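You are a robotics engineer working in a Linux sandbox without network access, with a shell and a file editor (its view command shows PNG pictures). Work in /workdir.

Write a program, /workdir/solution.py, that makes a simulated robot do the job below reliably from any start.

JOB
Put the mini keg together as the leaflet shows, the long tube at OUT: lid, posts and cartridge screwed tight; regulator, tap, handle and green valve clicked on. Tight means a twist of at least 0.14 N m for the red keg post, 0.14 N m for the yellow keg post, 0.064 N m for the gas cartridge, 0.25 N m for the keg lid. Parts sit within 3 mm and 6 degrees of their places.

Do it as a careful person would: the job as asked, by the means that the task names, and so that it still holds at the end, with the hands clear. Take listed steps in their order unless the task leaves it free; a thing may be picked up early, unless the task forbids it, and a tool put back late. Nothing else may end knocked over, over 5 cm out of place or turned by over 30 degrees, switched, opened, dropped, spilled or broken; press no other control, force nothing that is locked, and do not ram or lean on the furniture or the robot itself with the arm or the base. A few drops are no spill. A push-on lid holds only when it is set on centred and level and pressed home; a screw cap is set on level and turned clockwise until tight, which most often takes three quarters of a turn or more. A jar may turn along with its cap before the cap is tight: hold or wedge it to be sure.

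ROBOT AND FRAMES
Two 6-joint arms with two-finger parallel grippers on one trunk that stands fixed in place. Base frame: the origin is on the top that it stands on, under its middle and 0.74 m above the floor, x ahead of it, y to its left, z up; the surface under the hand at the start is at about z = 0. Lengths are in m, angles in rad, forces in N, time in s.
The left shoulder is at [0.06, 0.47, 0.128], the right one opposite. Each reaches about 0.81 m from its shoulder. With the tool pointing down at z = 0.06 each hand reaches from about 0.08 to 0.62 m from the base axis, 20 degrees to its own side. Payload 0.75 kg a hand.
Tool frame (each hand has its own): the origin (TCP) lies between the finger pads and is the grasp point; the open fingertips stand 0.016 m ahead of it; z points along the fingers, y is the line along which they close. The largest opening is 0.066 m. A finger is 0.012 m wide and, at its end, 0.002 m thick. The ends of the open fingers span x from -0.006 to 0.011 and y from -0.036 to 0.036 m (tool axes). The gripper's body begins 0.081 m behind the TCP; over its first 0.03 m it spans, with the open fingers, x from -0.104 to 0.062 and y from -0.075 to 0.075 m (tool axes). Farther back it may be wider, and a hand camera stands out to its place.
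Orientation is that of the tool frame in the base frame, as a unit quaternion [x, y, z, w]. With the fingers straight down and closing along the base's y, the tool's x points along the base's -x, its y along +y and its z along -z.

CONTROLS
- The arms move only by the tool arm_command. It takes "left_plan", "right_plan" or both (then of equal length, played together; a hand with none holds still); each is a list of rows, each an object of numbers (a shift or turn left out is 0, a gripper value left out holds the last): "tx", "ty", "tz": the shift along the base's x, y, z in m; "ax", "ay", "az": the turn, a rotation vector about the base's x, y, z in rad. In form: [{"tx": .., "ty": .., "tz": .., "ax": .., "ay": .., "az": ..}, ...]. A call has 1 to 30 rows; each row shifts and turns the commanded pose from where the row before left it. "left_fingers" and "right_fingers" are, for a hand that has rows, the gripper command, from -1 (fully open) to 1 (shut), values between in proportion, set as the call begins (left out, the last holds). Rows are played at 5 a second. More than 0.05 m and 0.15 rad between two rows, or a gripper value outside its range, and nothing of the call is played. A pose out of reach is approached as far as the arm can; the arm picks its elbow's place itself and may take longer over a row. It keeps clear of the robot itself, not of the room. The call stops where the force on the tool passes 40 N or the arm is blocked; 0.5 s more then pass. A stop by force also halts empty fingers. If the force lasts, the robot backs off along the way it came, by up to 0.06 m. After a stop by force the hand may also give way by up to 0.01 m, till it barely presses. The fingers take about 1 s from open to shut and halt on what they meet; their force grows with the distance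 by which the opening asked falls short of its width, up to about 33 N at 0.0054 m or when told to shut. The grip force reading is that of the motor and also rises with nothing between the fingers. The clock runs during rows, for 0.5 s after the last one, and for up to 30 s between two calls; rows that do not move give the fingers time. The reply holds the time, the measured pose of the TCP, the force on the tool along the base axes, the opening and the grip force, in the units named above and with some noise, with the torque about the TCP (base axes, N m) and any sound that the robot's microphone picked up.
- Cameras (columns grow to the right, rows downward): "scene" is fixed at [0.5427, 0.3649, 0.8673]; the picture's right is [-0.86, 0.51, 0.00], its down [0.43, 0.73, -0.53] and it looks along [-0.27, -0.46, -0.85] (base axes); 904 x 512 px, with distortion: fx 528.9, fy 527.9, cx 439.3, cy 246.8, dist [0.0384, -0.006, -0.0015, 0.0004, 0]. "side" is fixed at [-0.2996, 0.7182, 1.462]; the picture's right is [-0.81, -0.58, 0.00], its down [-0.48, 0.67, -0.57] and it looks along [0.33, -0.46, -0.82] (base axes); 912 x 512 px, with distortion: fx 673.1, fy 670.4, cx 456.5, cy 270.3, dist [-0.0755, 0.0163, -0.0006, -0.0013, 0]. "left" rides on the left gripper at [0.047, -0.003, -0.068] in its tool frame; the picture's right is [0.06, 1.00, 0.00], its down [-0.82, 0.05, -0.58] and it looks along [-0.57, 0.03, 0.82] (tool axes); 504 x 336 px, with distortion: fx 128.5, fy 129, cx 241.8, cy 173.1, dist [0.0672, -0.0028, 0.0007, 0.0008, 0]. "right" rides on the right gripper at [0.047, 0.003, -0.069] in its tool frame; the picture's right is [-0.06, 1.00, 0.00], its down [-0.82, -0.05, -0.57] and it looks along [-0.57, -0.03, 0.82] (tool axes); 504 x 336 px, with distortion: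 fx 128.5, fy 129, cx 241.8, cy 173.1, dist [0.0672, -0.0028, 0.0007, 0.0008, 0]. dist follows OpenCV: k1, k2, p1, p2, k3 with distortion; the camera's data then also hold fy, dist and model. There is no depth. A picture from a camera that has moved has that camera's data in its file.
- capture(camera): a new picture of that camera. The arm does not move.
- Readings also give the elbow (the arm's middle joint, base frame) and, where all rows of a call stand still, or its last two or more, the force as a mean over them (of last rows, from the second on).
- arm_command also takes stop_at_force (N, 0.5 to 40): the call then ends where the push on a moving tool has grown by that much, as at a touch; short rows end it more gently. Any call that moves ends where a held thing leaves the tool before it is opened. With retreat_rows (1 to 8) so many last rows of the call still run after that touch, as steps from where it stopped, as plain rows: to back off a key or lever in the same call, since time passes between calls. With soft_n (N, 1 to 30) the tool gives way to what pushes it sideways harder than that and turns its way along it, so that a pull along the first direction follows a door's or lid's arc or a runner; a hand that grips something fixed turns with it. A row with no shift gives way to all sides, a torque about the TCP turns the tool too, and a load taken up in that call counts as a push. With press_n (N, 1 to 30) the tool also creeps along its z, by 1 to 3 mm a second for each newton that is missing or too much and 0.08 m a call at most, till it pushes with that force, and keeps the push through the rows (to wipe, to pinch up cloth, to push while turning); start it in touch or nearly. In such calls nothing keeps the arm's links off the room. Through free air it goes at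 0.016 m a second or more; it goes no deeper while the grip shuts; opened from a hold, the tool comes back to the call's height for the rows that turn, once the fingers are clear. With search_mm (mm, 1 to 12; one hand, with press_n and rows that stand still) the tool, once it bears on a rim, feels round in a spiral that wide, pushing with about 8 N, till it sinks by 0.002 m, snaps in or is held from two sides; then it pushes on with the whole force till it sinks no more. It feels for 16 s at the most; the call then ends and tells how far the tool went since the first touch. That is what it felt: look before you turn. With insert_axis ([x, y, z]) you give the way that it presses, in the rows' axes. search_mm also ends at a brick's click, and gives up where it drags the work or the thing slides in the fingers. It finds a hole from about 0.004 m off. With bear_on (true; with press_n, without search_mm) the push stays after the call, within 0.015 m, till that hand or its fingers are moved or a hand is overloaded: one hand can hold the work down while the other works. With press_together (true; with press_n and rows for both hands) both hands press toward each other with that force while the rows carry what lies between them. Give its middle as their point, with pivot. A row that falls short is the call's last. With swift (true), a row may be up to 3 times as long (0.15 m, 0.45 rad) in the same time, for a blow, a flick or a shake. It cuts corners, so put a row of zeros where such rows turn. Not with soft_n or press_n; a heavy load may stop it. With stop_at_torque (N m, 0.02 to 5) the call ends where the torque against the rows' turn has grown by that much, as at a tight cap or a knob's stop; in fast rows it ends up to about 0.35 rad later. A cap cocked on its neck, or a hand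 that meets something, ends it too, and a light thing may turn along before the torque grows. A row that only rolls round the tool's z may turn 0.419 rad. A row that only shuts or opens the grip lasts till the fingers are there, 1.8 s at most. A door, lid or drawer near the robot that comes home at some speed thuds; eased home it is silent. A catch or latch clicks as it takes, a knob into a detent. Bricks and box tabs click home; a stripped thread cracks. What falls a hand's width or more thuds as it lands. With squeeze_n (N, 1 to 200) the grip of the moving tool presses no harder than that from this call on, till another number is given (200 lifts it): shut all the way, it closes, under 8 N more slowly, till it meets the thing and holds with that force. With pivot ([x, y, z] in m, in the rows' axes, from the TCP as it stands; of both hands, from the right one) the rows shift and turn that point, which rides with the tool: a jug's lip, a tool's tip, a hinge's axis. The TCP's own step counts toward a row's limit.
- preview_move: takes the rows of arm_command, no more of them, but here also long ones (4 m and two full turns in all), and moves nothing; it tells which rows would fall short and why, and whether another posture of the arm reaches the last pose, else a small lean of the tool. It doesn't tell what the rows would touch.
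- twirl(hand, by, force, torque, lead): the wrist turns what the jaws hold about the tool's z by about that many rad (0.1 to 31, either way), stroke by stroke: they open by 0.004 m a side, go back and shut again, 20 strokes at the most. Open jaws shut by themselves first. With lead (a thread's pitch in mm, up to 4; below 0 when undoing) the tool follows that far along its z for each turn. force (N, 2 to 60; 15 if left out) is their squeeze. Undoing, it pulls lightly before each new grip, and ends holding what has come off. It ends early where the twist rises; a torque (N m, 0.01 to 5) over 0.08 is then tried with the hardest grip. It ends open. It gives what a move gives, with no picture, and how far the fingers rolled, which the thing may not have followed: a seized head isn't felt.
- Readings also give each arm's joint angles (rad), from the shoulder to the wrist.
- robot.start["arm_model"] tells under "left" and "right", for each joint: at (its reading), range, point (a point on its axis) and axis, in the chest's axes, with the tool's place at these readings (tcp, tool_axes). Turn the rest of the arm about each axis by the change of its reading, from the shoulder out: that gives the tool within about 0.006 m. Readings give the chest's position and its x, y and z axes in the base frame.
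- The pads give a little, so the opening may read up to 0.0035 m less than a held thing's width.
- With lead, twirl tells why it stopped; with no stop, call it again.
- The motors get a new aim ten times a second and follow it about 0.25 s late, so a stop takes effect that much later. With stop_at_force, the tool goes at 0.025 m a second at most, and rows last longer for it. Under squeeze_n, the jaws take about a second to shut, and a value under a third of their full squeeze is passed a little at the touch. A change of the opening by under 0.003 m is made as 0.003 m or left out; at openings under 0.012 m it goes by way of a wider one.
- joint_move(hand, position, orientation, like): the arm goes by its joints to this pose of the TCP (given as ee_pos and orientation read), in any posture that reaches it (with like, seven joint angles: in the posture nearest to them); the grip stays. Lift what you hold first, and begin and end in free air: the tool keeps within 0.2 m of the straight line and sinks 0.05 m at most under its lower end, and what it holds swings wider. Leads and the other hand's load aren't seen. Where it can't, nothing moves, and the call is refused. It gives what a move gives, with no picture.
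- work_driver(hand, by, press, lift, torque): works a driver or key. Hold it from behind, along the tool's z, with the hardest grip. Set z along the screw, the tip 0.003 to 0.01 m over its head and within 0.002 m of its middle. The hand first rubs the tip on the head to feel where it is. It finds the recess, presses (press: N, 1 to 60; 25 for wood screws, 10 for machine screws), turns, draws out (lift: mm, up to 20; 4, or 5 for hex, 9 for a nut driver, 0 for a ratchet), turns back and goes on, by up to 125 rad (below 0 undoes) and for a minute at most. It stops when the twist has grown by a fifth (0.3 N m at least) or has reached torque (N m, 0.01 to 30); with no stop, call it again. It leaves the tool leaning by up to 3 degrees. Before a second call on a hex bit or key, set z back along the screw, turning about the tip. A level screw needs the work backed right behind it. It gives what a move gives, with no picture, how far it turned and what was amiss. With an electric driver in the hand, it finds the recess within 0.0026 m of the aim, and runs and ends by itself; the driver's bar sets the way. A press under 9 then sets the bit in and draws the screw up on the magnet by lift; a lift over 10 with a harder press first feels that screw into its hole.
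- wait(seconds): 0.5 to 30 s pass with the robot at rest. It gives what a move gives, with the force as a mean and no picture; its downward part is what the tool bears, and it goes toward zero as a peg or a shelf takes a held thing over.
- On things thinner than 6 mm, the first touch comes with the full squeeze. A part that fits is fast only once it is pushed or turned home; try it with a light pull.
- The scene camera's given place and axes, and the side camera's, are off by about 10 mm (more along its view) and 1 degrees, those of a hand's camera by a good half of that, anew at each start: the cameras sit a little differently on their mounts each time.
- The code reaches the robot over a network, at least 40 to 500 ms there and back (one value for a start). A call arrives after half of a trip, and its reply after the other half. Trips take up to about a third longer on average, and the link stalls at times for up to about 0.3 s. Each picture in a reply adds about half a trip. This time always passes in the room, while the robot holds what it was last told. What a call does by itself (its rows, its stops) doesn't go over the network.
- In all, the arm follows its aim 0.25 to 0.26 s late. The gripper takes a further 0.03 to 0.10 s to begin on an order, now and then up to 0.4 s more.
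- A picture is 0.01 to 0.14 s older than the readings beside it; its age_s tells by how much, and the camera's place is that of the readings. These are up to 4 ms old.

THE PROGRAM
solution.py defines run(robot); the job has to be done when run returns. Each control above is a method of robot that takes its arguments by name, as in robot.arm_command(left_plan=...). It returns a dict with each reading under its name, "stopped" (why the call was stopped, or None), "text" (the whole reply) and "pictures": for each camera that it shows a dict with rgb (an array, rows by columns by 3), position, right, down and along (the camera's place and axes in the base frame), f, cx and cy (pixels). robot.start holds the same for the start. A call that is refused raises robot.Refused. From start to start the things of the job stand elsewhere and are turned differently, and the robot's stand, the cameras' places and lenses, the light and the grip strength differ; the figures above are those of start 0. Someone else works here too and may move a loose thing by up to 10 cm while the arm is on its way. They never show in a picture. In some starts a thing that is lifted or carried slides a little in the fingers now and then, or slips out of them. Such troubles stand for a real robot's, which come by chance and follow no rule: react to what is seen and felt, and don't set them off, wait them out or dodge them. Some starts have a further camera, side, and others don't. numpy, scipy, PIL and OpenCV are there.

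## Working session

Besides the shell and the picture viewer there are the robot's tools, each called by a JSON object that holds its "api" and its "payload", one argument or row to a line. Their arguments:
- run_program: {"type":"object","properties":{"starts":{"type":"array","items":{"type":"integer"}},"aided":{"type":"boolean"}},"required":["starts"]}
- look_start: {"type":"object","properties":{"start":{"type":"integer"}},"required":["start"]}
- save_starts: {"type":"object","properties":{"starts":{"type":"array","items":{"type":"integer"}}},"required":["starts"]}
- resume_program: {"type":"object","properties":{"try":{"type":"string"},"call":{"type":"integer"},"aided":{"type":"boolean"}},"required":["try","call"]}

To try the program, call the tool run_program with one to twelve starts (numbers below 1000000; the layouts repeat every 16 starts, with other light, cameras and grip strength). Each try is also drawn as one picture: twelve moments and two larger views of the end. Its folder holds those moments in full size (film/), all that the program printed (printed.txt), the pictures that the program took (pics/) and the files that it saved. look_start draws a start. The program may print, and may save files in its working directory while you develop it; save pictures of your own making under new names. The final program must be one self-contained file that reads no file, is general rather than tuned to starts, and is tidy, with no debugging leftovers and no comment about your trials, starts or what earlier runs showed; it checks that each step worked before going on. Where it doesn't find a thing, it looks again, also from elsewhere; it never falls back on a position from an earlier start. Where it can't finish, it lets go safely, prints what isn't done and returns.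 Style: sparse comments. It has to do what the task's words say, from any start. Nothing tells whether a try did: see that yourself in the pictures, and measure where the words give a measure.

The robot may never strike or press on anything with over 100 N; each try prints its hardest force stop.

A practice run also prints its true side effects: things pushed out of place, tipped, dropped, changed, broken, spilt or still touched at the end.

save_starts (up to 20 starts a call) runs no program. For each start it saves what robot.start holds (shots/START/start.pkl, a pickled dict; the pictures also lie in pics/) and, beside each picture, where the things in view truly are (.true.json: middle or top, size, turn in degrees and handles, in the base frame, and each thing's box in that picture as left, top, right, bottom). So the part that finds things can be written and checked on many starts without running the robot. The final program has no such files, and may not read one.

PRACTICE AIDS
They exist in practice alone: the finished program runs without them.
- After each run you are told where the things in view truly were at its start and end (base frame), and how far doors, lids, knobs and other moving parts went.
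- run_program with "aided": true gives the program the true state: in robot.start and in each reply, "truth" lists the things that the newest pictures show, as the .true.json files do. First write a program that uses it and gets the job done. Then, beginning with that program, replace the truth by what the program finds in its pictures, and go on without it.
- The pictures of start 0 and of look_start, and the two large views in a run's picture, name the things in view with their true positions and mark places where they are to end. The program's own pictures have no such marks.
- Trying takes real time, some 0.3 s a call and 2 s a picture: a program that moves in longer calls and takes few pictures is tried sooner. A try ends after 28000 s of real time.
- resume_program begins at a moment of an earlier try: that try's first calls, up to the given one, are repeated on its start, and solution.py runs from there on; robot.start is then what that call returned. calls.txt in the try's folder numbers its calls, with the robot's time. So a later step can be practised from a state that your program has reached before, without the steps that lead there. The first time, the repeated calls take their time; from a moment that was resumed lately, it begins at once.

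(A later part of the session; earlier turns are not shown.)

```bash
cd /workdir && cat src/60_survey.py src/65_scene.py src/70_plan.py src/80_handle.py
```

```text
# ---------------------------------------------------------------- getting to know the scene

def home_angles(arm):
    return np.array([arm.facing * 0.25, -0.45, 1.75, 0., 1.55, 0.])


def park(arm):
    if effort(arm.q, home_angles(arm)) > 0.3:
        arm.travel(home_angles(arm), rest=0)


def learn_mount(arm):
    for attempt in range(4):
        picture = arm.look()
        picture.free[:] = 1
        mount, score = find_mount(picture, arm.told_mount, arm.opening)
        if score > 0.7:
            arm.seen_mount = mount
            return
        arm.travel(home_angles(arm) + [0.3 * attempt * arm.facing, 0.2, -0.1, 0, 0, 0], rest=2)
    raise Trouble(f'the {arm.side} camera does not show its fingers')


def first_sight(arm, guesses):
    for x, y in guesses:
        q, _ = viewpoints(arm, np.array([x, y, DECK * MM]), (0.19, 0.22), range(-60, 31, 15))
        if len(q):
            arm.travel(q[np.argmin(effort(q, arm.q) + 4 * np.abs(q[:, 4] - 1.3))], rest=2)
            picture = arm.look()
            fit = spot_keg(picture)
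            if fit.score > 0.35 and fit.count > 150:
                return picture, fit
    raise Trouble('the keg was not found')


def learn_arm(world, arm, sights, keg, count=10):
    """Looks at the keg from postures that lie far apart and fits the arm's errors to that."""
    arms = world.arms[:world.arms.index(arm) + 1]
    own = [sights[-1][0].q]
    calibrate(arms, sights, keg)
    for k in range(count):
        q, _ = viewpoints(arm, keg.middle, (0.14, 0.17, 0.21), range(-75, 46, 15))
        novelty = effort(q[:, None], np.array(own)).min(1)
        arm.travel(q[np.argmax(np.minimum(novelty, 0.8 + 0.5 * k) - 0.25 * effort(q, arm.q))], rest=2)
        picture = arm.look()
        own.append(picture.q)
        fits = [fit_keg(picture, keg.pose, r) for r in ((8, 6, 4, 3, 2, 1.5), (4, 3, 2, 1.5))]
        fit = max(fits + [spot_keg(picture)] if k < 4 else fits, key=lambda fit: fit.score)
        if fit.score > 0.3:
            sights.append((picture, fit))
            calibrate(arms, sights, keg)
    for k, (picture, _) in enumerate(sights):
        picture.arm.place_camera(picture)
        sights[k] = picture, fit_keg(picture, keg.pose, (3, 2, 1.5))
    return calibrate(arms, sights, keg)


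def flat_pose(T):
    return frame(turn(Z, np.arctan2(T[1, 0], T[0, 0])), T[:3, 3] * [1, 1, 0])


def get_ready(world):
    unknown = obstacle('unseen', box((0, -700, 0), (700, 700, 140)), box((480, -700, 0), (700, 700, 300)))
    world.things.append(unknown)
    for arm in world.arms:
        learn_mount(arm)
    park(world.arms[1])
    sights, keg = [], None
    for arm in world.arms:
        guesses = [keg.middle[:2]] * 2 if keg else [(0.3, -0.1), (0.3, -0.3), (0.3, 0.05)]
        sights.append(first_sight(arm, guesses))
        if keg is None:
            keg = Thing(KEG, flat_pose(sights[0][1].pose))
            world.things.append(keg)
        miss = learn_arm(world, arm, sights, keg)
        note(arm.side, 'calib', np.median(miss), miss.max(), len(miss), min(f.score for _, f in sights))
        park(arm)
    return keg, unknown


def survey(world, keg, arms, low, high, most, enough=2.2, distances=(0.26, 0.3), room=0.03):
    """Pictures of a patch of the table, taken till every spot was seen well from several places."""
    spots = grid(np.arange(low[0], high[0], 0.025), np.arange(low[1], high[1], 0.025), [0.01])
    spots = spots[np.min([t.distance(spots) for t in world.things if t.kind.name != 'unseen'], axis=0) > 0.01]
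    targets = grid(*(np.linspace(a, b, int((b - a) / 0.11) + 3)[1:-1] for a, b in zip(low, high)), [0])
    seen, pictures = np.zeros(len(spots)), []
    for arm in arms:
        lens = arm.look()
        q = np.vstack([viewpoints(arm, target, distances, (-20, 0, 20), room, headings=9)[0]
                       for target in targets])
        gains = []
        for lens.pose in arm.tool(q) @ arm.mount():
            way = spots - lens.eye
            behind = KEG_BULK.hit(carry(inverse(keg.pose), lens.eye), unit(way)) < norm(way)
            gains.append((lens.shows(lens.project(spots)) & ~behind) * (0.3 / norm(way)) ** 2
                         * ramp(-unit(way)[:, 2], 0.6, 0.85))
        gains, taken = np.array(gains).reshape(-1, len(spots)), [arm.q + 9]
        own = norm(spots - arm.shoulder) < norm(spots - world.other(arm).shoulder) + 0.1
        for _ in range(most if len(q) else 0):
            want = np.maximum(enough - seen, 0) * (own | (arm is arms[-1]))
            fresh = ramp(effort(q[:, None], np.array(taken)).min(1), 0, 0.8)
            worth = np.minimum(gains, want) @ want * fresh
            k = np.argmax(worth / (2.5 + effort(q, arm.q)))
            if worth[k] < 6:
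                break
            arm.travel(q[k], rest=2)
            pictures.append(arm.look())
            seen += gains[k]
            taken.append(q[k])
        park(arm)
    return pictures


def close_views(world, point, count=3):
    """Pictures of a point from nearby, from sides that lie apart."""
    blockers, options = blockers_of(world.things), []
    for arm in world.arms:
        q, eyes = viewpoints(arm, point, (0.14, 0.17), (-45, -30, -15, 0, 15, 30), 0.02)
        free = [not hidden(eye, point + ring(0.012, 5, 0.012), [b for b in blockers if b[0] is KEG.bodies]).any()
                for eye in eyes]
        options.append((arm, q[free], eyes[free]))
    arm, q, eyes = max(options, key=lambda o: len(o[1]) * (1.5 if effort(o[0].q, home_angles(o[0])) > 0.3 else 1))
    park(world.other(arm))
    pictures = []
    for _ in range(count if len(q) else 0):
        apart = np.min([angle_between(eyes - point, p.eye - point) for p in pictures] + [np.full(len(q), 0.8)], axis=0)
        arm.travel(q[np.argmax(apart - 0.1 * effort(q, arm.q) - 3 * norm(eyes - point))], rest=2, opening=WIDE)
        pictures.append(arm.look())
    return pictures
# ---------------------------------------------------------------- keeping track of things

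SURE, POSSIBLE = 0.4, 0.28


def note(*words):
    pass


def shown(name, picture, *fits):
    pass


class Scene:
    """Where the keg, the parts and everything around them are."""

    def __init__(self, world):
        self.world, self.seated = world, []
        self.keg, unknown = get_ready(world)
        pictures = survey(world, self.keg, world.arms, WORK_LOW, WORK_HIGH, 10)
        world.things.append(Thing(LEAFLET, find_leaflet(pictures, self.keg).pose))
        world.things.remove(unknown)
        ground = Ground(pictures, WORK_LOW, WORK_HIGH, keg=self.keg)
        parts = find_parts([kind for kind in PARTS if kind is not POPPET], ground, world.things, 0.2)
        for kind in BLOCKS:
            world.things += filter(None, [find_block(kind, ground, world.things, parts)])
        world.things += parts
        world.things += find_parts([POPPET, POPPET], ground, world.things, 0.2)
        for part in sorted(self.loose(), key=lambda part: part.middle[1]):
            self.look_near(part.kind, part.middle, part)

    def loose(self, kind=None):
        return [thing for thing in self.world.things if isinstance(thing.kind, Part)
                and thing not in self.seated and kind in (None, thing.kind)]

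    def near(self, point, without=(), reach=0.15):
        return [t for t in self.world.things if t not in without and t.distance(point) < reach]

    def spot(self, kind, pictures, place, reach, without=None):
        """The best guess at a part round a place, on the table or on the keg."""
        known = [thing for thing in self.world.things if thing is not without]
        low, high = np.maximum(place[:2] - reach, WORK_LOW - 0.05), np.minimum(place[:2] + reach, WORK_HIGH + 0.05)
        found = find_parts([kind], Ground(pictures, low, high, keg=self.keg), known, POSSIBLE)
        if place[2] > DECK * MM:
            middle = self.keg.middle[:2]
            for level, reach in ((DECK * MM, 0.085), (LID_TOP * MM, 0.03)):
                found += find_parts([kind], Ground(pictures, middle - reach, middle + reach, level), known, POSSIBLE)
        return max(found, key=lambda guess: guess.score, default=None)

    def look_near(self, kind, place, old=None):
        """Looks closely for a part at or near a place; what it finds replaces old."""
        for _ in range(3):
            pictures = close_views(self.world, place)
            guess = self.spot(kind, pictures, place, 0.04, old)
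            if not guess or guess.score < SURE:
                guess = self.spot(kind, pictures, place, 0.14, old)
            note('look', kind.name, place * 1e3, guess and guess.score, guess and guess.middle * 1e3, guess and guess.pose[2, 2])
            if old:
                self.world.things.remove(old)
            if not guess:
                return None
            shown('look', pictures[-1], (kind, guess.pose))
            self.world.things.append(guess)
            if norm((guess.middle - place)[:2]) < 0.035:
                break
            old, place = guess, guess.middle
        return guess

    def search(self, kind):
        """Looks for a part all over the table and on the keg."""
        pictures = survey(self.world, self.keg, self.world.arms, WORK_LOW, WORK_HIGH, 10)
        ground = Ground(pictures, WORK_LOW, WORK_HIGH, keg=self.keg)
        places = [guess.middle for guess in find_parts([kind] * 3, ground, self.world.things, 0.2)]
        for place in places + [self.keg.middle + 0.01 * UP]:
            part = self.look_near(kind, place)
            if part:
                return part
        raise Trouble(f'the {kind.name} was not found')
# ---------------------------------------------------------------- choosing grasps

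HEADINGS = np.arange(24) * 15 * DEG
LEANS = np.arange(-23, 25) * 7.5 * DEG
DEPTHS = np.array([13.5, 11., 8.]) * MM
PAD = np.array([(TIP[0] / MM + x, 0.2 + 0.097 * (16 - z), z) for z in np.arange(16, -30, -2.5)
                for x in np.linspace(min(-6, 0.36 * z - 10.3), max(6, 8.2 - 0.2 * z), 7)]) * MM
BACK_OFF = 0.028


class Grasps:
    """All ways to hold a kind of part, by grip, heading, lean and depth.

    The last grip takes the part by its two ends, which only serves to move it on the table."""

    def __init__(self, kind):
        grips = np.vstack([kind.grips, [kind.height / 2, kind.height, 0]])
        index = grid(*(np.arange(len(a)) for a in (grips, HEADINGS, LEANS, DEPTHS)))
        self.shape = tuple(index.max(0) + 1)
        height, self.width, aside = grips[index[:, 0]].T
        heading, self.lean, self.depth = HEADINGS[index[:, 1]], LEANS[index[:, 2]], DEPTHS[index[:, 3]]
        self.by_ends = index[:, 0] == len(kind.grips)
        self.opening = np.minimum(self.width + 0.014, WIDE)
        self.point = np.stack([aside * np.sin(heading), -aside * np.cos(heading), height], 1)
        self.tool = (frame(turn(X, self.by_ends * np.pi / 2), self.point)
                     @ tool_frame(np.zeros(3), heading, self.lean) @ shift(-TIP[0], 0, -self.depth))
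        self.fits = ~self.by_ends | (np.abs(np.sin(heading)) < 0.01) & kind.round & (0.02 < kind.height < 0.056)
        part = Thing(kind, np.eye(4))
        for width in np.unique(self.width[self.fits]):
            own = self.fits & (self.width == width)
            tools = self.tool[own]
            gaps = part.distance(carry(tools, both_fingers(PAD, width))).reshape(len(tools), 2, -1).min(2)
            clear = (part.distance(carry(tools, BODY_BALLS[:, :3])) > BODY_BALLS[:, 3]).all(1)
            self.fits[own] = ((gaps > -0.3 * MM) & (gaps < 1.2 * MM)).all(1) & clear
        self.cost = 0.5 * (self.depth - DEPTHS[-1]) / (DEPTHS[0] - DEPTHS[-1]) + self.by_ends


@functools.lru_cache(None)
def grasps_of(kind):
    return Grasps(kind)


def posture_cost(arm, q):
    """Grows near the ends of the joints' ranges and with the forearm rolled."""
    q = q - arm.facing * np.eye(6)[0]
    return 3 * ramp(np.minimum(q - JOINT_LOW, JOINT_HIGH - q).min(-1), 0.25, 0) ** 2 + 0.3 * np.abs(q[..., 3])


def access_cost(arm, tools, openings, ways, ignore):
    """How awkward it is to have the hand at these frames and to shift it by each of the ways."""
    q = arm.solve(np.array([tools] + [frame(p=way) @ tools for way in ways]))
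    cost = np.where(arm.reaches(q).all(0), posture_cost(arm, q).max(0), np.inf)
    for opening in np.unique(openings):
        own = np.flatnonzero(np.isfinite(cost) & (openings == opening))
        if len(own):
            centres, radii = arm.balls(q[:, own], opening)
            tips = np.flatnonzero(norm(hand_balls(0)[:, :3] - TIP) < 0.02)
            near, far = (arm.world.room(centres[:, :, k], radii[k], arm, ignore).min(0)
                         for k in (tips, np.delete(np.arange(len(radii)), tips)))
            cost[own] += np.where((near > -MM) & (far > MM),
                                  8 * ramp(near, 2.5 * MM, -MM) ** 2 + 6 * ramp(far, 14 * MM, 0) ** 2, np.inf)
    return cost


def grounded(world, part):
    """The part's pose with the error in its height taken out, and how far it must rise to be free."""
    low = carry(part.pose, part.kind.skin)[:, 2].min()
    for thing in world.things:
        for hole in carry(thing.pose, thing.kind.holes):
            if norm(hole - part.pose[:3, 3]) < 0.008:
                return shift(z=hole[2] - low) @ part.pose, thing.middle[2] - hole[2] + 0.012
    level = min((0, DECK * MM, LID_TOP * MM), key=lambda level: abs(level - low))
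    return shift(z=level - low) @ part.pose, 0.015


def pick_costs(arm, part):
    grasps = grasps_of(part.kind)
    pose, rise = grounded(arm.world, part)
    tools = pose @ grasps.tool
    cost = np.full(len(tools), np.inf)
    own = grasps.fits & (tools[:, 2, 2] < -0.15) & (np.abs(tools[:, 2, 1]) < 0.55)
    ways = [-BACK_OFF * tools[own, :3, 2], UP * rise]
    cost[own] = (access_cost(arm, tools[own], grasps.opening[own], ways, [part])
                 + grasps.cost[own] + 4 * np.abs(tools[own, 2, 1]))
    return cost.reshape(grasps.shape)


def place_costs(arm, kind, seat, rise, ignore=(), most_lean=90 * DEG):
    """By the hand's heading at the seat, whichever way the part is turned there."""
    grasps = grasps_of(kind)
    own = ~grasps.by_ends & (np.abs(grasps.lean) < most_lean + DEG)
    tools, cost = seat @ grasps.tool[own], np.full(len(own), np.inf)
    ways = [-BACK_OFF * tools[:, :3, 2], UP * rise]
    cost[own] = access_cost(arm, tools, grasps.width[own] + 0.008, ways, ignore) + 1.5 * grasps.lean[own] ** 2
    return cost.reshape(grasps.shape)


class Plan:
    """One of a kind's grasps, for an arm; yaw is how the part will be turned at its seat."""

    def __init__(self, arm, kind, index, cost, yaw=0.):
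        grasps = grasps_of(kind)
        k = np.ravel_multi_index(index, grasps.shape)
        self.arm, self.cost, self.yaw = arm, cost, yaw
        self.tool, self.point, self.lean = grasps.tool[k], grasps.point[k], grasps.lean[k]
        self.width, self.opening, self.depth = grasps.width[k], grasps.opening[k], grasps.depth[k]


def cheapest(plans):
    return min(plans, key=lambda plan: plan.cost)


def best_grasp(arm, kind, costs):
    return Plan(arm, kind, np.unravel_index(costs.argmin(), costs.shape), costs.min())


def best_transfer(arm, kind, pick, place, yaw_cost):
    steps = np.arange(len(HEADINGS))
    total = pick[:, :, None] + place[:, None] + yaw_cost[steps - steps[:, None]][..., None, None]
    grip, taken, put, lean, depth = np.unravel_index(total.argmin(), total.shape)
    return Plan(arm, kind, (grip, taken, lean, depth), total.min(), HEADINGS[put - taken])


def free_spots(world, part, count=2):
    """For each arm, roomy places on the table that it reaches with ease."""
    xs, ys = np.arange(0.14, 0.5, 0.01), np.arange(-0.5, 0.24, 0.01)
    cells = grid(xs, ys, [0.01]).reshape(len(xs), -1, 3)
    room = np.min([thing.distance(cells) for thing in world.things if thing is not part], axis=0)
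    spots = []
    for arm in world.arms:
        ease = np.minimum(room, 0.11) - 0.3 * np.abs(norm((cells - arm.shoulder)[..., :2]) - 0.38)
        spots += [cells[k] * [1, 1, 0] for k in peaks(ease, count, 8) if room[k] > 0.035]
    return spots


def way_round(world, part, picks, places, yaw_cost):
    """Total cost, grasp and new pose for first moving a part to where it is better taken from."""
    start, kind, ways = part.pose, part.kind, [(np.inf, None, None)]
    lying = shift(*-part.middle[:2], -carry(start, kind.skin)[:, 2].min()) @ start
    yaws = [0] if kind.round and start[2, 2] > 0.95 else HEADINGS[::3]
    for spot, yaw in itertools.product(free_spots(world, part), yaws):
        part.pose = frame(p=spot) @ spin(yaw) @ lying
        again = {arm: pick_costs(arm, part) for arm in world.arms}
        first = cheapest(best_grasp(arm, kind, picks[arm] + again[arm]) for arm in again)
        second = cheapest(best_transfer(arm, kind, again[arm], places[arm], yaw_cost) for arm in again)
        ways.append((first.cost + min(second.cost, 30), first, part.pose))
    part.pose = start
    return min(ways, key=lambda way: way[0])
# ---------------------------------------------------------------- handling parts

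class Bench(Scene):
    """Takes parts from the table to the keg."""

    def sight_keg(self, picture, point):
        """The keg's pose as this picture shows it, best near a point of the keg."""
        things = [(self.keg, np.eye(4))] + [(part, part.seat) for part in self.seated]
        arm = picture.arm
        held = [(arm.load.kind.bodies, picture.tool @ arm.grip)] if arm.load else []

        def edges(picture, T):
            found = [edge_points(picture, thing.kind.bodies, T @ seat,
                                 held + [(o.kind.bodies, T @ s) for o, s in things if o is not thing],
                                 2.5 if thing is not self.keg else 4) for thing, seat in things]
            return np.vstack([P for P, _ in found]), np.vstack([t for _, t in found])

        doubt = np.array([0.004, 0.004, 0.002, 0.01, 0.01, 0.03])
        return Fit([picture], edges, self.keg.pose, point, doubt, (5, 3, 2, 1.5), slack=(0, 0))

    def move_keg(self, T):
        self.keg.pose = flat_pose(T)
        for part in self.seated:
            part.pose = self.keg.pose @ part.seat

    def sight_load(self, picture, plan, wide=True):
        arm = picture.arm
        T = picture.tool @ arm.grip
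        doubt = np.array([0.0015, 0.0004, 0.0015, 0.04, 0.08, 0.03])
        blockers = blockers_of(self.near(T[:3, 3], [arm.load], 0.03))
        return Fit([picture], edges_of(arm.load.kind, blockers), T, plan.point, doubt,
                   (4, 3, 2, 1.5) if wide else (2, 1.5), picture.tool[:3, :3], slack=(0, 0))

    def pick(self, part, plan):
        arm, pictures = plan.arm, []
        blockers = blockers_of(self.near(part.middle, [part], 0.05))
        goal = part.pose @ plan.tool
        arm.travel(arm.solve(goal @ shift(z=-BACK_OFF)), 2, plan.opening)
        for back in (0.009, 0):
            pictures.append(arm.look())
            fit = fit_resting(part.kind, part.pose, pictures, blockers, (4, 3, 2, 1.5))
            shown('pick', pictures[-1], (part.kind, fit.pose))
            note('pick fit', fit.score, difference(part.pose, fit.pose, part.middle) * 1e3)
            part.pose = fit.pose
            goal = part.pose @ plan.tool
            if not back:
                arm.settle(goal @ shift(z=-0.009), TIP, 0.7 * MM, 2 * MM, 2)
            arm.slide(goal @ shift(z=-back), rest=2)
        miss = arm.settle(goal, TIP, 0.7 * MM, 1 * MM, 2)
        arm.set_fingers(0, part.kind.squeeze)
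        grip = inverse(arm.pose) @ part.pose
        arm.load, arm.grip = part, shift(y=-carry(grip, plan.point)[1]) @ grip
        note('shut', miss * 1e3, arm.opening * 1e3, plan.width * 1e3, arm.read('grasp_force'))
        arm.slide(shift(z=0.035) @ goal, rest=2)
        picture = arm.look()
        fit = self.sight_load(picture, plan)
        shown('held', picture, (part.kind, fit.pose))
        note('held', fit.score, arm.opening * 1e3, difference(arm.grip, inverse(picture.tool) @ fit.pose, TIP) * 1e3)
        arm.grip = inverse(picture.tool) @ fit.pose

    def aim(self, plan, seat, height, wide=False):
        """Looks at the held part and the keg; gives the tool frame that has the part over its seat."""
        arm = plan.arm
        picture = arm.look()
        load = self.sight_load(picture, plan, wide)
        note('load', load.score, difference(arm.grip, inverse(picture.tool) @ load.pose, TIP) * 1e3, load.spread * 1e3)
        arm.grip = inverse(picture.tool) @ load.pose
        keg = self.sight_keg(picture, seat[:3, 3])
        note('keg', keg.score, difference(self.keg.pose, keg.pose, keg.about) * 1e3, keg.spread * 1e3)
        shown('aim', picture, (arm.load.kind, load.pose), (KEG, keg.pose))
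        self.move_keg(keg.pose)
        return keg.pose @ seat @ shift(z=height) @ inverse(arm.grip)

    def hover(self, plan, seat, height):
        arm = plan.arm
        arm.travel(arm.solve(self.keg.pose @ seat @ shift(z=height + 0.012) @ inverse(arm.grip)), 2)
        arm.slide(self.aim(plan, seat, height + 0.004, True), rest=2)
        goal = self.aim(plan, seat, height)
        foot = arm.grip[:3, 3]
        miss = arm.settle(goal, foot, 0.35 * MM, 1.5 * MM)
        note('hover', miss * 1e3)
        return goal

    def let_go(self, plan, seat):
        arm, part = plan.arm, plan.arm.load
        arm.set_fingers(min(plan.width + 0.008, WIDE))
        arm.load, part.seat, part.pose = None, seat, self.keg.pose @ seat
        self.seated.append(part)
        arm.slide(arm.pose @ shift(z=-BACK_OFF), rest=2)
```

```bash
cd /workdir && cat dev/lib.py solution.py dev/sheet.py dev/calls.py
```

```text
"""loads the concatenated sources as this module's namespace, plus drawing helpers"""
import os
os.environ.setdefault('OPENBLAS_NUM_THREADS','1')
import glob, pickle, json, time, sys
for _f in sorted(glob.glob('/workdir/src/*.py')): exec(compile(open(_f).read(),_f,'exec'))
np.set_printoptions(precision=4, suppress=True, linewidth=170)
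def montage(ims,cols,out='/workdir/tmp/a.png'):
    h=max(i.shape[0] for i in ims); w=max(i.shape[1] for i in ims)
    M=np.zeros((h*((len(ims)+cols-1)//cols),w*cols,3),np.uint8)
    for k,i in enumerate(ims): M[k//cols*h:k//cols*h+i.shape[0],k%cols*w:k%cols*w+i.shape[1]]=i
    cv2.imwrite(out,M[...,::-1])
def draw(p,uvs=(),size=400,box=None,text='',gamma=1,pad=8,rgb=None):
    """box: (x0,y0,x1,y1), 'auto' (round the first point set) or None (whole)"""
    rgb=p.rgb if rgb is None else rgb
    if isinstance(box,str):
        if len(uvs[0]): lo,hi=uvs[0].min(0),uvs[0].max(0); r=(hi-lo).max()/2+pad; c=(lo+hi)/2; box=np.r_[c-r,c+r]
        else: box=None
    if box is None: box=(0,0,rgb.shape[1],rgb.shape[0])
    s=size/(box[2]-box[0]); A=np.array([[s,0,-box[0]*s],[0,s,-box[1]*s]],float)
    im=cv2.warpAffine(rgb,A,(size,int((box[3]-box[1])*s+.5)),flags=cv2.INTER_CUBIC)
    if gamma!=1: im=(255*(im/255.)**gamma).astype(np.uint8)
    for uv,col in zip(uvs,[(0,255,0),(255,0,255),(0,255,255),(0,0,255),(255,255,0)]*9):
        for u in np.reshape(uv,(-1,2)): cv2.circle(im,tuple(np.round(np.clip((u-box[:2])*s,-999,9999)*16).astype(int)),13,col,-1,cv2.LINE_AA,4)
    if text: cv2.putText(im,text,(3,13),0,.45,(0,0,0),3); cv2.putText(im,text,(3,13),0,.45,(255,255,255),1)
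    return im
def oldpic(f):
    d=pickle.load(open(f[:-4]+'.pkl','rb')); d['rgb']=cv2.imread(f)[...,::-1].copy(); p=Picture(d); p.state=d['state']; p.truth=d['truth']; return p
class Tape:
    """records every reply for replay"""
    def __init__(s,robot):
        s.robot=robot; s.start=robot.start; s.Refused=robot.Refused; s.n=0; s.f=open('tape.pkl','wb'); pickle.dump(('start',{},robot.start),s.f); s.t0=time.time()
    def __getattr__(s,name):
        if name.startswith('__'): raise AttributeError(name)
        def call(**k):
            s.n+=1
            try: r=getattr(s.robot,name)(**k)
            except s.Refused as e:
                print('REFUSED',name,e); pickle.dump((name,k,{'refused':str(e)}),s.f); raise
            lean=dict(r); lean['pictures']={c:{**p,'rgb':cv2.imencode('.png',p['rgb'])[1]} for c,p in (r.get('pictures') or {}).items()}
            pickle.dump((name,k,lean),s.f); s.f.flush(); s.last=r
            if r.get('truth'): s.truth=r['truth']
            if r.get('stopped'): print('  [stop]',s.n,name,r['stopped'])
            return r
        return call
def tape(run):
    f=open(f'{run}/tape.pkl','rb'); out=[]
    while True:
        try: out.append(pickle.load(f))
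        except Exception: return out
def unpack(r):
    r=dict(r); r['pictures']={c:{**p,'rgb':cv2.imdecode(p['rgb'],1)} for c,p in r['pictures'].items()}; return r
class Replay:
    class Refused(Exception): pass
    def __init__(s,run,n=0): s.T=tape(run); s.start=s.T[0][2]; s.n=n
    def __getattr__(s,name):
        if name.startswith('__'): raise AttributeError(name)
        def call(**k):
            s.n+=1; n,_,r=s.T[s.n]
            assert n==name,(s.n,n,name)
            if 'refused' in r: raise s.Refused(r['refused'])
            if r.get('truth'): s.truth=r['truth']
            return unpack(r)
        return call
class _P(pickle.Pickler):
    def persistent_id(s,o):
        if isinstance(o,(Tape,Replay)): return 'robot'
        if isinstance(o,Kind):
            for k,v in globals().items():
                if v is o: return k
    def reducer_override(s,o):
        if isinstance(o,Picture):
            d={k:v for k,v in o.__dict__.items() if k not in('cache','rgb','free')}
            return _pic,(cv2.imencode('.png',o.rgb)[1],cv2.imencode('.png',o.free)[1]),d
        return NotImplemented
def _pic(rgb,free):
    p=Picture.__new__(Picture); p.rgb=cv2.imdecode(rgb,1); p.free=cv2.imdecode(free,0); return p
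def dump(o,name): _P(open(name,'wb')).dump(o)
def undump(name,robot=None):
    class U(pickle.Unpickler):
        def persistent_load(s,k): return robot if k=='robot' else globals()[k]
    return U(open(name,'rb')).load()
def truths(start):
    out={}
    for f in glob.glob(f'/workdir/shots/{start%16}/pics/*.true.json'):
        for t in json.load(open(f))['things']: out[t['name'],tuple(t['centre'])]=t
    return list(out.values())
def start_no(): return int(os.getcwd().split('start')[-1].split('_')[0])

NAMES={'lid gasket':GASKET,'keg lid':LID,'relief valve':VALVE,'short dip tube':SHORT_TUBE,'long dip tube':LONG_TUBE,'poppet valve':POPPET,'red keg post':RED_POST,'yellow keg post':YELLOW_POST,'gas regulator':REGULATOR,'tap coupler':TAP,'tap handle':HANDLE,'gas cartridge':CARTRIDGE,'tube block':TUBE_BLOCK,'cartridge block':CARTRIDGE_BLOCK,'valve block':VALVE_BLOCK}

# ---- debugging hooks
SHOWN=[0]; ROBOT=[None]
def note(*words):
    out=[]
    for x in words:
        if isinstance(x,np.ndarray) and x.ndim: out.append('['+' '.join(f'{v:.1f}' for v in x.ravel())+']')
        elif isinstance(x,(float,np.floating,np.ndarray)): out.append(f'{float(x):.2f}')
        else: out.append(str(x))
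    open('log.txt','a').write(f'{getattr(ROBOT[0],"n",0):4} '+' '.join(out)+'\n')
def shown(name,picture,*fits):
    os.makedirs('my',exist_ok=True); SHOWN[0]+=1
    uvs=[picture.project(edge_points(picture,k.bodies,T,spacing=4)[0]) for k,T in fits]
    k,T=fits[0]; u=picture.project(carry(T,k.skin if hasattr(k,'skin') else KEG.bodies[0].corners())); lo,hi=u.min(0),u.max(0); r=max((hi-lo).max()/2+14,32); c=(lo+hi)/2; box=np.r_[c-r,c+r]
    n=getattr(ROBOT[0],"n",0)
    im=np.hstack([draw(picture,(),300,box,f'{n} {name}'),draw(picture,uvs,300,box)])
    cv2.imwrite(f'my/{n:04}_{name}.png',im[...,::-1])
def truth_of(kind,near=None):
    tr=[t for t in getattr(ROBOT[0],'truth',[]) if NAMES.get(t['name']) is kind or (kind is KEG and t['name']=='mini keg')]
    if near is not None: tr.sort(key=lambda t:norm(near-t['centre']))
    return tr[0] if tr else None
def say_truth(kind,near=None):
    t=truth_of(kind,near); k=truth_of(KEG)
    if t and k:
        rel=turn(Z,-k['yaw']*DEG)@(np.array(t['centre'])-[*k['centre'][:2],0])
        note('TRUTH',kind.name,rel*1e3,'yaw',t['yaw'],'tilt',t['tilt'],'keg',np.array(k['centre'])*1e3,k['yaw'],k['tilt'],{a:b for a,b in t.items() if a not in('name','centre','size','yaw','tilt','box','foot_top_z')} or '')
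    else: note('TRUTH none',kind.name,t)
Solid.bore=-1.
def guarded(f):
    def run(robot):
        robot=ROBOT[0]=Tape(robot)
        try: f(robot)
        except Exception as e:
            import traceback; note(traceback.format_exc()[-900:]); print('EXC',repr(e)[:150])
    return run
def resumed(robot,path):
    S=undump(path,robot); w=S['w']; w.reading=robot.start; w.robot=robot; robot.n=S['n']; return S
def said(w): return [l for l in w.reading['text'].split('\n') if not l.startswith(('left','right','clock','chest'))]
def true_pose(p):
    t=truth_of(p.kind,p.middle); return frame(p=np.r_[np.array(t['centre'])[:2]-p.middle[:2],0])@p.pose
def best_plan(w,keg,p,seat,lift=0,rise=0.02,arms=None):
    low=carry(p.pose,p.kind.skin)[:,2].min(); p.pose=shift(z=-low+(.004 if any(len(t.kind.holes) and t.distance(p.pose[:3,3]+UP*.005)<0 for t in w.things) else 0))@p.pose
    yc=np.where(HEADINGS==0,0,0 if p.kind.round else 3.)
    plan=min([Plan(a,pick_costs(a,p),place_costs(a,p.kind,keg.pose@seat@shift(z=lift),rise,[p]),p.kind,yc) for a in arms or w.arms],key=lambda p:p.cost)
    note('====',p.kind.name,plan.arm.side,'cost',plan.cost,'lean',plan.lean/DEG,'depth',plan.depth*1e3,'at',plan.point*1e3,'yaw',plan.yaw/DEG,'low',low*1e3)
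    assert np.isfinite(plan.cost); return plan
def fetch(B,p,plan,seat,height):
    arm=plan.arm; park(B.world.other(arm))
    for k in range(4):
        try:
            B.pick(p,plan); return B.hover(plan,seat,height)
        except Stopped as e:
            assert 'left the tool' in str(e)
            note('LOST'); arm.load=None; arm.set_fingers(plan.opening); arm.look(); say_truth(p.kind,p.middle); p.pose=true_pose(p)
def rel(B,arm,seat):
    D=inverse(B.keg.pose@seat)@arm.pose@arm.grip; return np.r_[D[:3,3]*1e3,rotvec(bend(UP,D[:3,2]))[:2]/DEG]
def get_plan(B,p,seat,lift=0,rise=0.02):
    w=B.world; keg=B.keg; yc=np.where(HEADINGS==0,0,0 if p.kind.round else 3.)
    places={a:place_costs(a,p.kind,keg.pose@seat@shift(z=lift),rise,[p]) for a in w.arms}
    for k in range(2):
        picks={a:pick_costs(a,p) for a in w.arms}
        plan=cheapest(best_transfer(a,p.kind,picks[a],places[a],yc) for a in w.arms)
        note('====',p.kind.name,plan.arm.side,'cost',plan.cost,'lean',plan.lean/DEG,'depth',plan.depth*1e3,'at',plan.point*1e3,'yaw',plan.yaw/DEG)
        if plan.cost<7 or k: break
        cost,first,M=way_round(w,p,picks,places,yc); note('relay',cost,first.cost,first.arm.side,first.lean/DEG,M[:3,3]*1e3)
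        if cost+2>plan.cost: break
        arm=first.arm; park(w.other(arm)); B.pick(p,first)
        goal=M@inverse(arm.grip); arm.travel(arm.solve(shift(z=.025)@goal),1); arm.slide(goal,step=.005,rest=2)
        p.pose=arm.pose@arm.grip; arm.set_fingers(first.opening); arm.load=None; arm.slide(arm.pose@shift(z=-BACK_OFF),rest=2)
    assert np.isfinite(plan.cost); return plan
Kind.holes=np.zeros((0,3)); Kind.holds=()
import sys; sys.path.insert(0,'/workdir/dev')
from lib import *
@guarded
def run(robot):
    S=resumed(robot,glob.glob('/workdir/runs/026*/state1.pkl')[0]); w=S['w']; keg=S['keg']; B=S['B']
    def save(n,**k): dump(dict(w=w,keg=keg,B=B,n=robot.n,**k),f'state{n}.pkl'); note('SAVED',n)
    def attempt(kind,x,z,mouth,downs,forces,lift=0.002,rise=0.02):
        p=B.loose(kind)[0]; p=B.look_near(kind,p.middle,p); seat=shift(x*MM,0,z*MM)
        plan=get_plan(B,p,seat,lift,rise); arm=plan.arm; seat=seat@spin(plan.yaw)
        goal=fetch(B,p,plan,seat,(mouth+2.5)*MM); arm.look(); say_truth(kind,keg.middle); note('rel',rel(B,arm,seat))
        for d in downs:
            arm.slide(shift(z=-d*MM)@goal,step=.003,rest=2); snd=said(w); arm.look(); note('down',d,rel(B,arm,seat),arm.read('wrist_force'),snd); say_truth(kind,carry(keg.pose,seat[:3,3]))
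        B.aim(plan,seat,0); note('rel',rel(B,arm,seat))
        q=arm.q
        for f in forces:
            arm.press(q,arm.grip[:3,3],[f]*3); snd=said(w); arm.look(); note('press',f,rel(B,arm,seat),arm.read('wrist_force'),snd); say_truth(kind,carry(keg.pose,seat[:3,3]))
        if forces: arm.follow([arm.q]); B.aim(plan,seat,0); note('rel',rel(B,arm,seat))
        B.let_go(plan,seat); arm.look(); say_truth(kind,carry(keg.pose,seat[:3,3]))
    attempt(VALVE,0,126,6,(2,4,6,8,10),(5,10,15,20,25)); save(2)
    attempt(SHORT_TUBE,-58,90,34,(2,4,6,9,14),(),.024,.016); save(3)
    attempt(LONG_TUBE,58,20,104,(2,4,6,9,14,40,82),(),.024,.09); save(4)
import sys; sys.path.insert(0,'/workdir/dev')
from lib import *
# usage: sheet.py rundir [from [to [pattern]]]
run=glob.glob('/workdir/runs/'+sys.argv[1]+'*')[0]; a=int(sys.argv[2]) if len(sys.argv)>2 else 0; b=int(sys.argv[3]) if len(sys.argv)>3 else 99999
fs=[f for f in sorted(glob.glob(run+'/my/*'+(sys.argv[4] if len(sys.argv)>4 else '')+'*.png')) if a<=int(os.path.basename(f)[:4])<=b][:15]
if fs: montage([cv2.imread(f)[...,::-1] for f in fs],3 if len(fs)>4 else 2); print(len(fs))
import sys; sys.path.insert(0,'/workdir/dev')
from lib import *
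# usage: calls.py rundir first last   (numbers as in log.txt; base = n at resume)
run=glob.glob('/workdir/runs/'+sys.argv[1]+'*')[0]; T=tape(run); base=int(sys.argv[4]) if len(sys.argv)>4 else 0
for i in range(int(sys.argv[2])-base,min(int(sys.argv[3])-base+1,len(T))):
    n,k,r=T[i]
    if n=='capture': continue
    side='left' if 'left_plan' in k or k.get('hand')=='left' else 'right'
    kk={a:(len(b) if a.endswith('plan') else np.round(b,3).tolist() if not isinstance(b,str) else b) for a,b in k.items()}
    tot=np.sum([[x[c] for c in('tx','ty','tz','ax','ay','az')] for x in k[side+'_plan']],0)*1e3 if side+'_plan' in k else np.zeros(0)
    g=lambda x:np.array(r.get(f'{side}_{x}',0))
    print(i+base,n[:5],kk,tot.round(1),'t',r.get('clock'),'p',(g('ee_pos')*1e3).round(1),'F',g('wrist_force'),'M',g('torque'),'o',(g('opening')*1e3).round(1),g('grasp_force'),[l for l in r.get('text','').split('\n') if not l.startswith(('left_','right_','clock','chest'))])
```

View /workdir/start0/pics/000_scene.png

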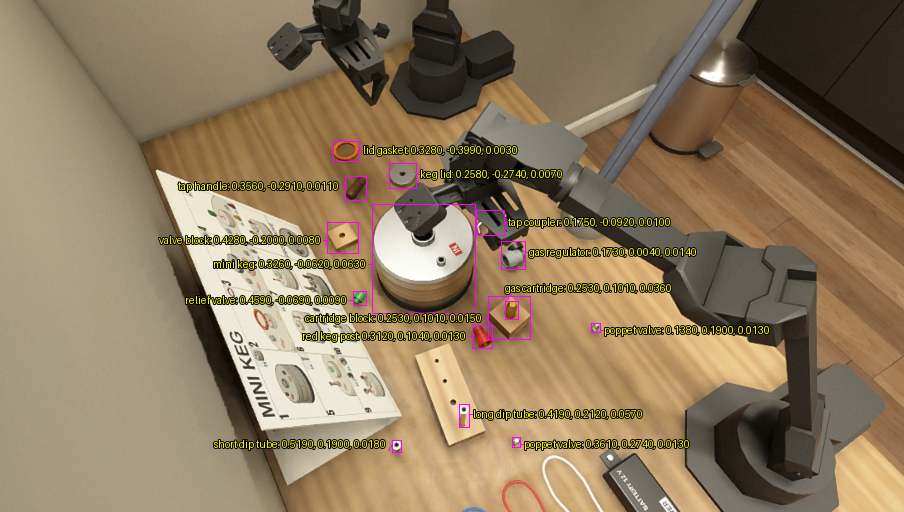

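```bash
cd /workdir && ls runs | tail -30; ls runs/029_start16 runs/029_start16/my; cat runs/029_start16/log.txt | cut -c1-200 | head -90
```

```text
010_start28
010_start29
010_start30
010_start31
011_start24
012_start24
013_start24
014_start24
015_start24
016_start24
017_start24
018_start16
019_start16
020_start16
021_start16
022_start16
023_start16
024_start16
025_start16
026_start16
027_start32
027_start33
027_start34
027_start36
027_start38
027_start39
027_start43
027_start45
028_start16
029_start16
runs/029_start16:
calls.txt
film
film.png
log.txt
my
pics
printed.txt
solution.py
state2.pkl
tape.pkl

runs/029_start16/my:
0244_look.png
0246_pick.png
0248_pick.png
0256_held.png
0263_pick.png
0265_pick.png
0273_held.png
0276_aim.png
0278_aim.png
0295_aim.png
0307_aim.png
0317_look.png
0319_pick.png
0321_pick.png
0326_held.png
0328_aim.png
0330_aim.png
0347_aim.png
 244 look green valve [452.9 -73.9 9.7] 0.62 [454.9 -73.1 10.3] -0.03
 244 ==== green valve right cost inf lean -172.50 depth 13.50 at [0.0 -0.0 16.0] yaw 0.00
 244 relay 9.32 7.19 right 112.50 [429.4 -377.0 9.3]
 246 pick fit 0.54 [-0.2 0.6 0.8 8.9 -18.7 -69.7]
 248 pick fit 0.55 [0.5 -0.9 0.9 9.9 -22.8 -28.0]
 254 shut [-0.7 1.6 0.1 2.0 4.3 -1.1] 21.00 22.00 33.30
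 256 held 0.63 21.00 [-0.2 0.3 0.6 3.6 0.1 8.3]
 261 ==== green valve right cost 2.16 lean 52.50 depth 13.50 at [0.0 0.0 16.0] yaw 240.00
 263 pick fit 0.61 [1.9 2.1 -0.0 7.3 30.3 33.8]
 265 pick fit 0.67 [-0.1 -0.0 -0.3 7.9 33.5 7.2]
 271 shut [1.8 -0.1 1.1 0.6 -11.4 -3.2] 16.20 17.40 33.20
 273 held 0.67 16.20 [0.1 0.0 -0.2 -7.7 8.6 5.6]
 276 load 0.65 [-0.4 -0.0 0.4 2.0 -32.5 -1.3] [1.0 0.7 0.4 27.1 35.3 35.5]
 276 keg 0.42 [-0.6 0.3 0.1 1.6 -7.8 -4.1] [0.1 0.1 0.1 2.0 2.2 3.5]
 278 load 0.67 [-0.2 0.0 0.1 0.2 -10.4 -0.1] [1.0 0.7 0.5 26.3 33.8 35.3]
 278 keg 0.39 [-1.0 -0.1 0.0 -1.1 -5.3 -5.0] [0.1 0.1 0.1 1.9 2.3 3.5]
 283 hover [-0.7 0.1 -0.7 -1.6 5.1 -0.9]
 284 TRUTH green valve [0.0 0.0 143.0] yaw -46.00 tilt 2 keg [327.0 -62.0 63.0] -90.00 0 
 284 rel [-0.0 -0.0 9.2 -0.3 0.5]
 286 down 2 [-0.1 0.0 8.8 -0.3 0.5] [-1.5 -2.3 3.2] []
 286 TRUTH green valve [0.0 0.0 143.0] yaw -46.00 tilt 2 keg [327.0 -62.0 63.0] -90.00 0 
 288 down 4 [0.1 -0.1 7.8 -0.1 0.5] [0.3 -2.1 6.2] []
 288 TRUTH green valve [0.0 0.0 142.0] yaw -46.00 tilt 2 keg [327.0 -62.0 63.0] -90.00 0 
 290 down 6 [0.1 -0.1 7.5 -0.1 0.4] [0.0 -2.7 9.3] []
 290 TRUTH green valve [0.0 0.0 142.0] yaw -46.00 tilt 2 keg [327.0 -62.0 63.0] -90.00 0 
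 292 down 8 [-0.2 -0.1 6.3 -0.4 0.0] [-0.5 -2.8 10.6] []
 292 TRUTH green valve [0.0 0.0 140.0] yaw -46.00 tilt 3 keg [327.0 -62.0 63.0] -90.00 0 
 294 down 10 [-0.2 -0.1 6.3 -0.4 0.0] [0.5 -1.9 13.3] []
 294 TRUTH green valve [0.0 0.0 140.0] yaw -46.00 tilt 3 keg [327.0 -62.0 63.0] -90.00 0 
 295 load 0.41 [0.1 -0.0 -0.2 -0.2 -0.4 0.1] [1.0 0.7 0.5 35.5 44.7 35.7]
 295 keg 0.38 [-0.1 -0.2 0.1 2.6 -2.6 -8.8] [0.2 0.1 0.1 2.0 2.6 3.8]
 295 rel [-0.3 0.1 6.3 -0.4 0.0]
 297 press 5 [-0.3 0.1 6.2 -0.4 -0.0] [-3.3 -3.7 7.4] []
 297 TRUTH green valve [0.0 0.0 140.0] yaw -46.00 tilt 3 keg [327.0 -62.0 63.0] -90.00 0 
 299 press 10 [-0.3 0.1 5.9 -0.3 -0.0] [0.1 -0.3 14.1] []
 299 TRUTH green valve [0.0 0.0 140.0] yaw -46.00 tilt 3 keg [327.0 -62.0 63.0] -90.00 0 
 301 press 15 [-0.0 0.0 2.4 0.1 0.1] [-0.2 -0.2 17.7] ['heard: snap']
 301 TRUTH green valve [0.0 0.0 137.0] yaw -46.00 tilt 2 keg [327.0 -62.0 63.0] -90.00 0 
 303 press 20 [-0.0 0.0 2.3 0.1 0.1] [-2.1 -1.0 22.2] []
 303 TRUTH green valve [0.0 0.0 137.0] yaw -46.00 tilt 2 keg [327.0 -62.0 63.0] -90.00 0 
 305 press 25 [0.5 0.2 1.6 0.3 0.0] [-1.3 -1.3 26.5] []
 305 TRUTH green valve [0.0 0.0 136.0] yaw -46.00 tilt 0 keg [327.0 -62.0 63.0] -90.00 0 
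 307 load 0.74 [-0.2 -0.1 -0.4 2.2 11.9 -1.5] [1.0 0.7 0.5 37.0 44.9 35.8]
 307 keg 0.40 [-0.6 -0.2 0.2 1.4 -2.8 4.4] [0.1 0.1 0.1 2.0 2.6 3.9]
 307 rel [-0.0 -0.0 2.3 0.1 0.8]
 310 TRUTH green valve [0.0 0.0 136.0] yaw -46.00 tilt 0 keg [327.0 -62.0 63.0] -90.00 0 
 310 SAVED 2
 317 look short tube [520.1 185.3 20.4] 0.48 [519.4 186.1 18.4] 1.00
 317 ==== short tube left cost 0.04 lean 7.50 depth 8.00 at [0.0 -0.0 35.0] yaw 75.00
 319 pick fit 0.37 [-0.2 -0.0 -0.2 0.0 -0.2 0.1]
 321 pick fit 0.33 [0.3 -0.5 -0.4 -0.1 -0.4 0.1]
 324 shut [0.5 0.4 0.6 -0.2 0.2 1.8] 9.10 14.00 33.60
 326 held 0.46 9.10 [-1.4 0.3 -0.1 -23.8 -104.5 0.7]
 328 load 0.41 [0.5 -0.2 0.4 12.1 -11.7 -0.1] [0.4 0.9 1.2 24.5 16.1 30.0]
 328 keg 0.59 [0.8 0.6 1.4 6.2 -4.9 -0.8] [0.3 0.1 0.4 3.1 5.1 6.0]
 330 load 0.42 [0.2 -0.2 0.0 9.5 -4.9 -0.1] [0.4 0.8 1.2 24.0 16.0 30.0]
 330 keg 0.59 [-0.9 -0.9 1.0 5.4 -5.8 7.1] [0.4 0.1 0.4 3.1 5.0 6.8]
 335 hover [0.1 0.3 3.7 -6.2 -7.7 -3.5]
 336 TRUTH short tube [-58.0 0.0 145.0] yaw -128.00 tilt 7 keg [327.0 -62.0 63.0] -90.00 0 
 336 rel [-0.5 -1.2 33.8 0.6 0.3]
 338 down 2 [-0.2 -1.3 34.1 0.6 -0.3] [4.7 -8.8 0.9] []
 338 TRUTH short tube [-58.0 1.0 146.0] yaw -128.00 tilt 7 keg [327.0 -62.0 63.0] -90.00 0 
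 340 down 4 [0.0 -1.4 33.0 0.5 -0.4] [6.5 -11.0 2.6] []
 340 TRUTH short tube [-57.0 1.0 145.0] yaw -128.00 tilt 6 keg [327.0 -62.0 63.0] -90.00 0 
 342 down 6 [-0.2 -1.4 31.3 0.4 -0.3] [5.8 -11.8 2.4] []
 342 TRUTH short tube [-57.0 1.0 143.0] yaw -128.00 tilt 6 keg [327.0 -62.0 63.0] -90.00 0 
 344 down 9 [-0.1 -1.5 30.3 0.2 -0.5] [4.6 -10.1 2.1] []
 344 TRUTH short tube [-57.0 0.0 142.0] yaw -128.00 tilt 6 keg [327.0 -62.0 63.0] -90.00 0 
 346 down 14 [-1.2 -2.5 25.1 0.2 -0.4] [3.9 -9.3 0.8] []
 346 TRUTH short tube [-57.0 -1.0 137.0] yaw -128.00 tilt 5 keg [327.0 -62.0 63.0] -90.00 0 
 347 load 0.40 [0.1 0.4 -0.1 -36.3 -16.9 0.0] [0.4 0.9 1.2 22.5 17.7 30.0]
 347 keg 0.57 [-1.5 -0.3 0.8 5.2 -6.4 7.5] [0.4 0.1 0.3 2.6 4.4 6.2]
 347 rel [1.0 -2.8 25.2 -0.8 -2.4]
 348 Traceback (most recent call last):
  File "/workdir/dev/lib.py", line 121, in run
    try: f(robot)
         ~^^^^^^^
  File "solution.py", line 20, in run
    attempt(SHORT_TUBE,-58,90,34,(2,4,6,9,14),(),.024,.016); save(3)
    ~~~~~~~^^^^^^^^^^^^^^^^^^^^^^^^^^^^^^^^^^^^^^^^^^^^^^^^
  File "solution.py", line 18, in attempt
    B.let_go(plan,seat); arm.look(); say_truth(kind,carry(keg.pose,seat[:3,3]))
    ~~~~~~~~^^^^^^^^^^^
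  File "/workdir/src/80_handle.py", line 89, in let_go
    arm.slide(arm.pose @ shift(z=-BACK_OFF), rest=2)
    ~~~~~~~~~^^^^^^^^^^^^^^^^^^^^^^^^^^^^^^^^^^^^^^^
  File "/workdir/src/40_arm.py", line 151, in slide
    raise Trouble('out of reach')
lib.Trouble: out of reach
```

```bash
cd /workdir && python dev/sheet.py 029 317 350
```

```text
7
```

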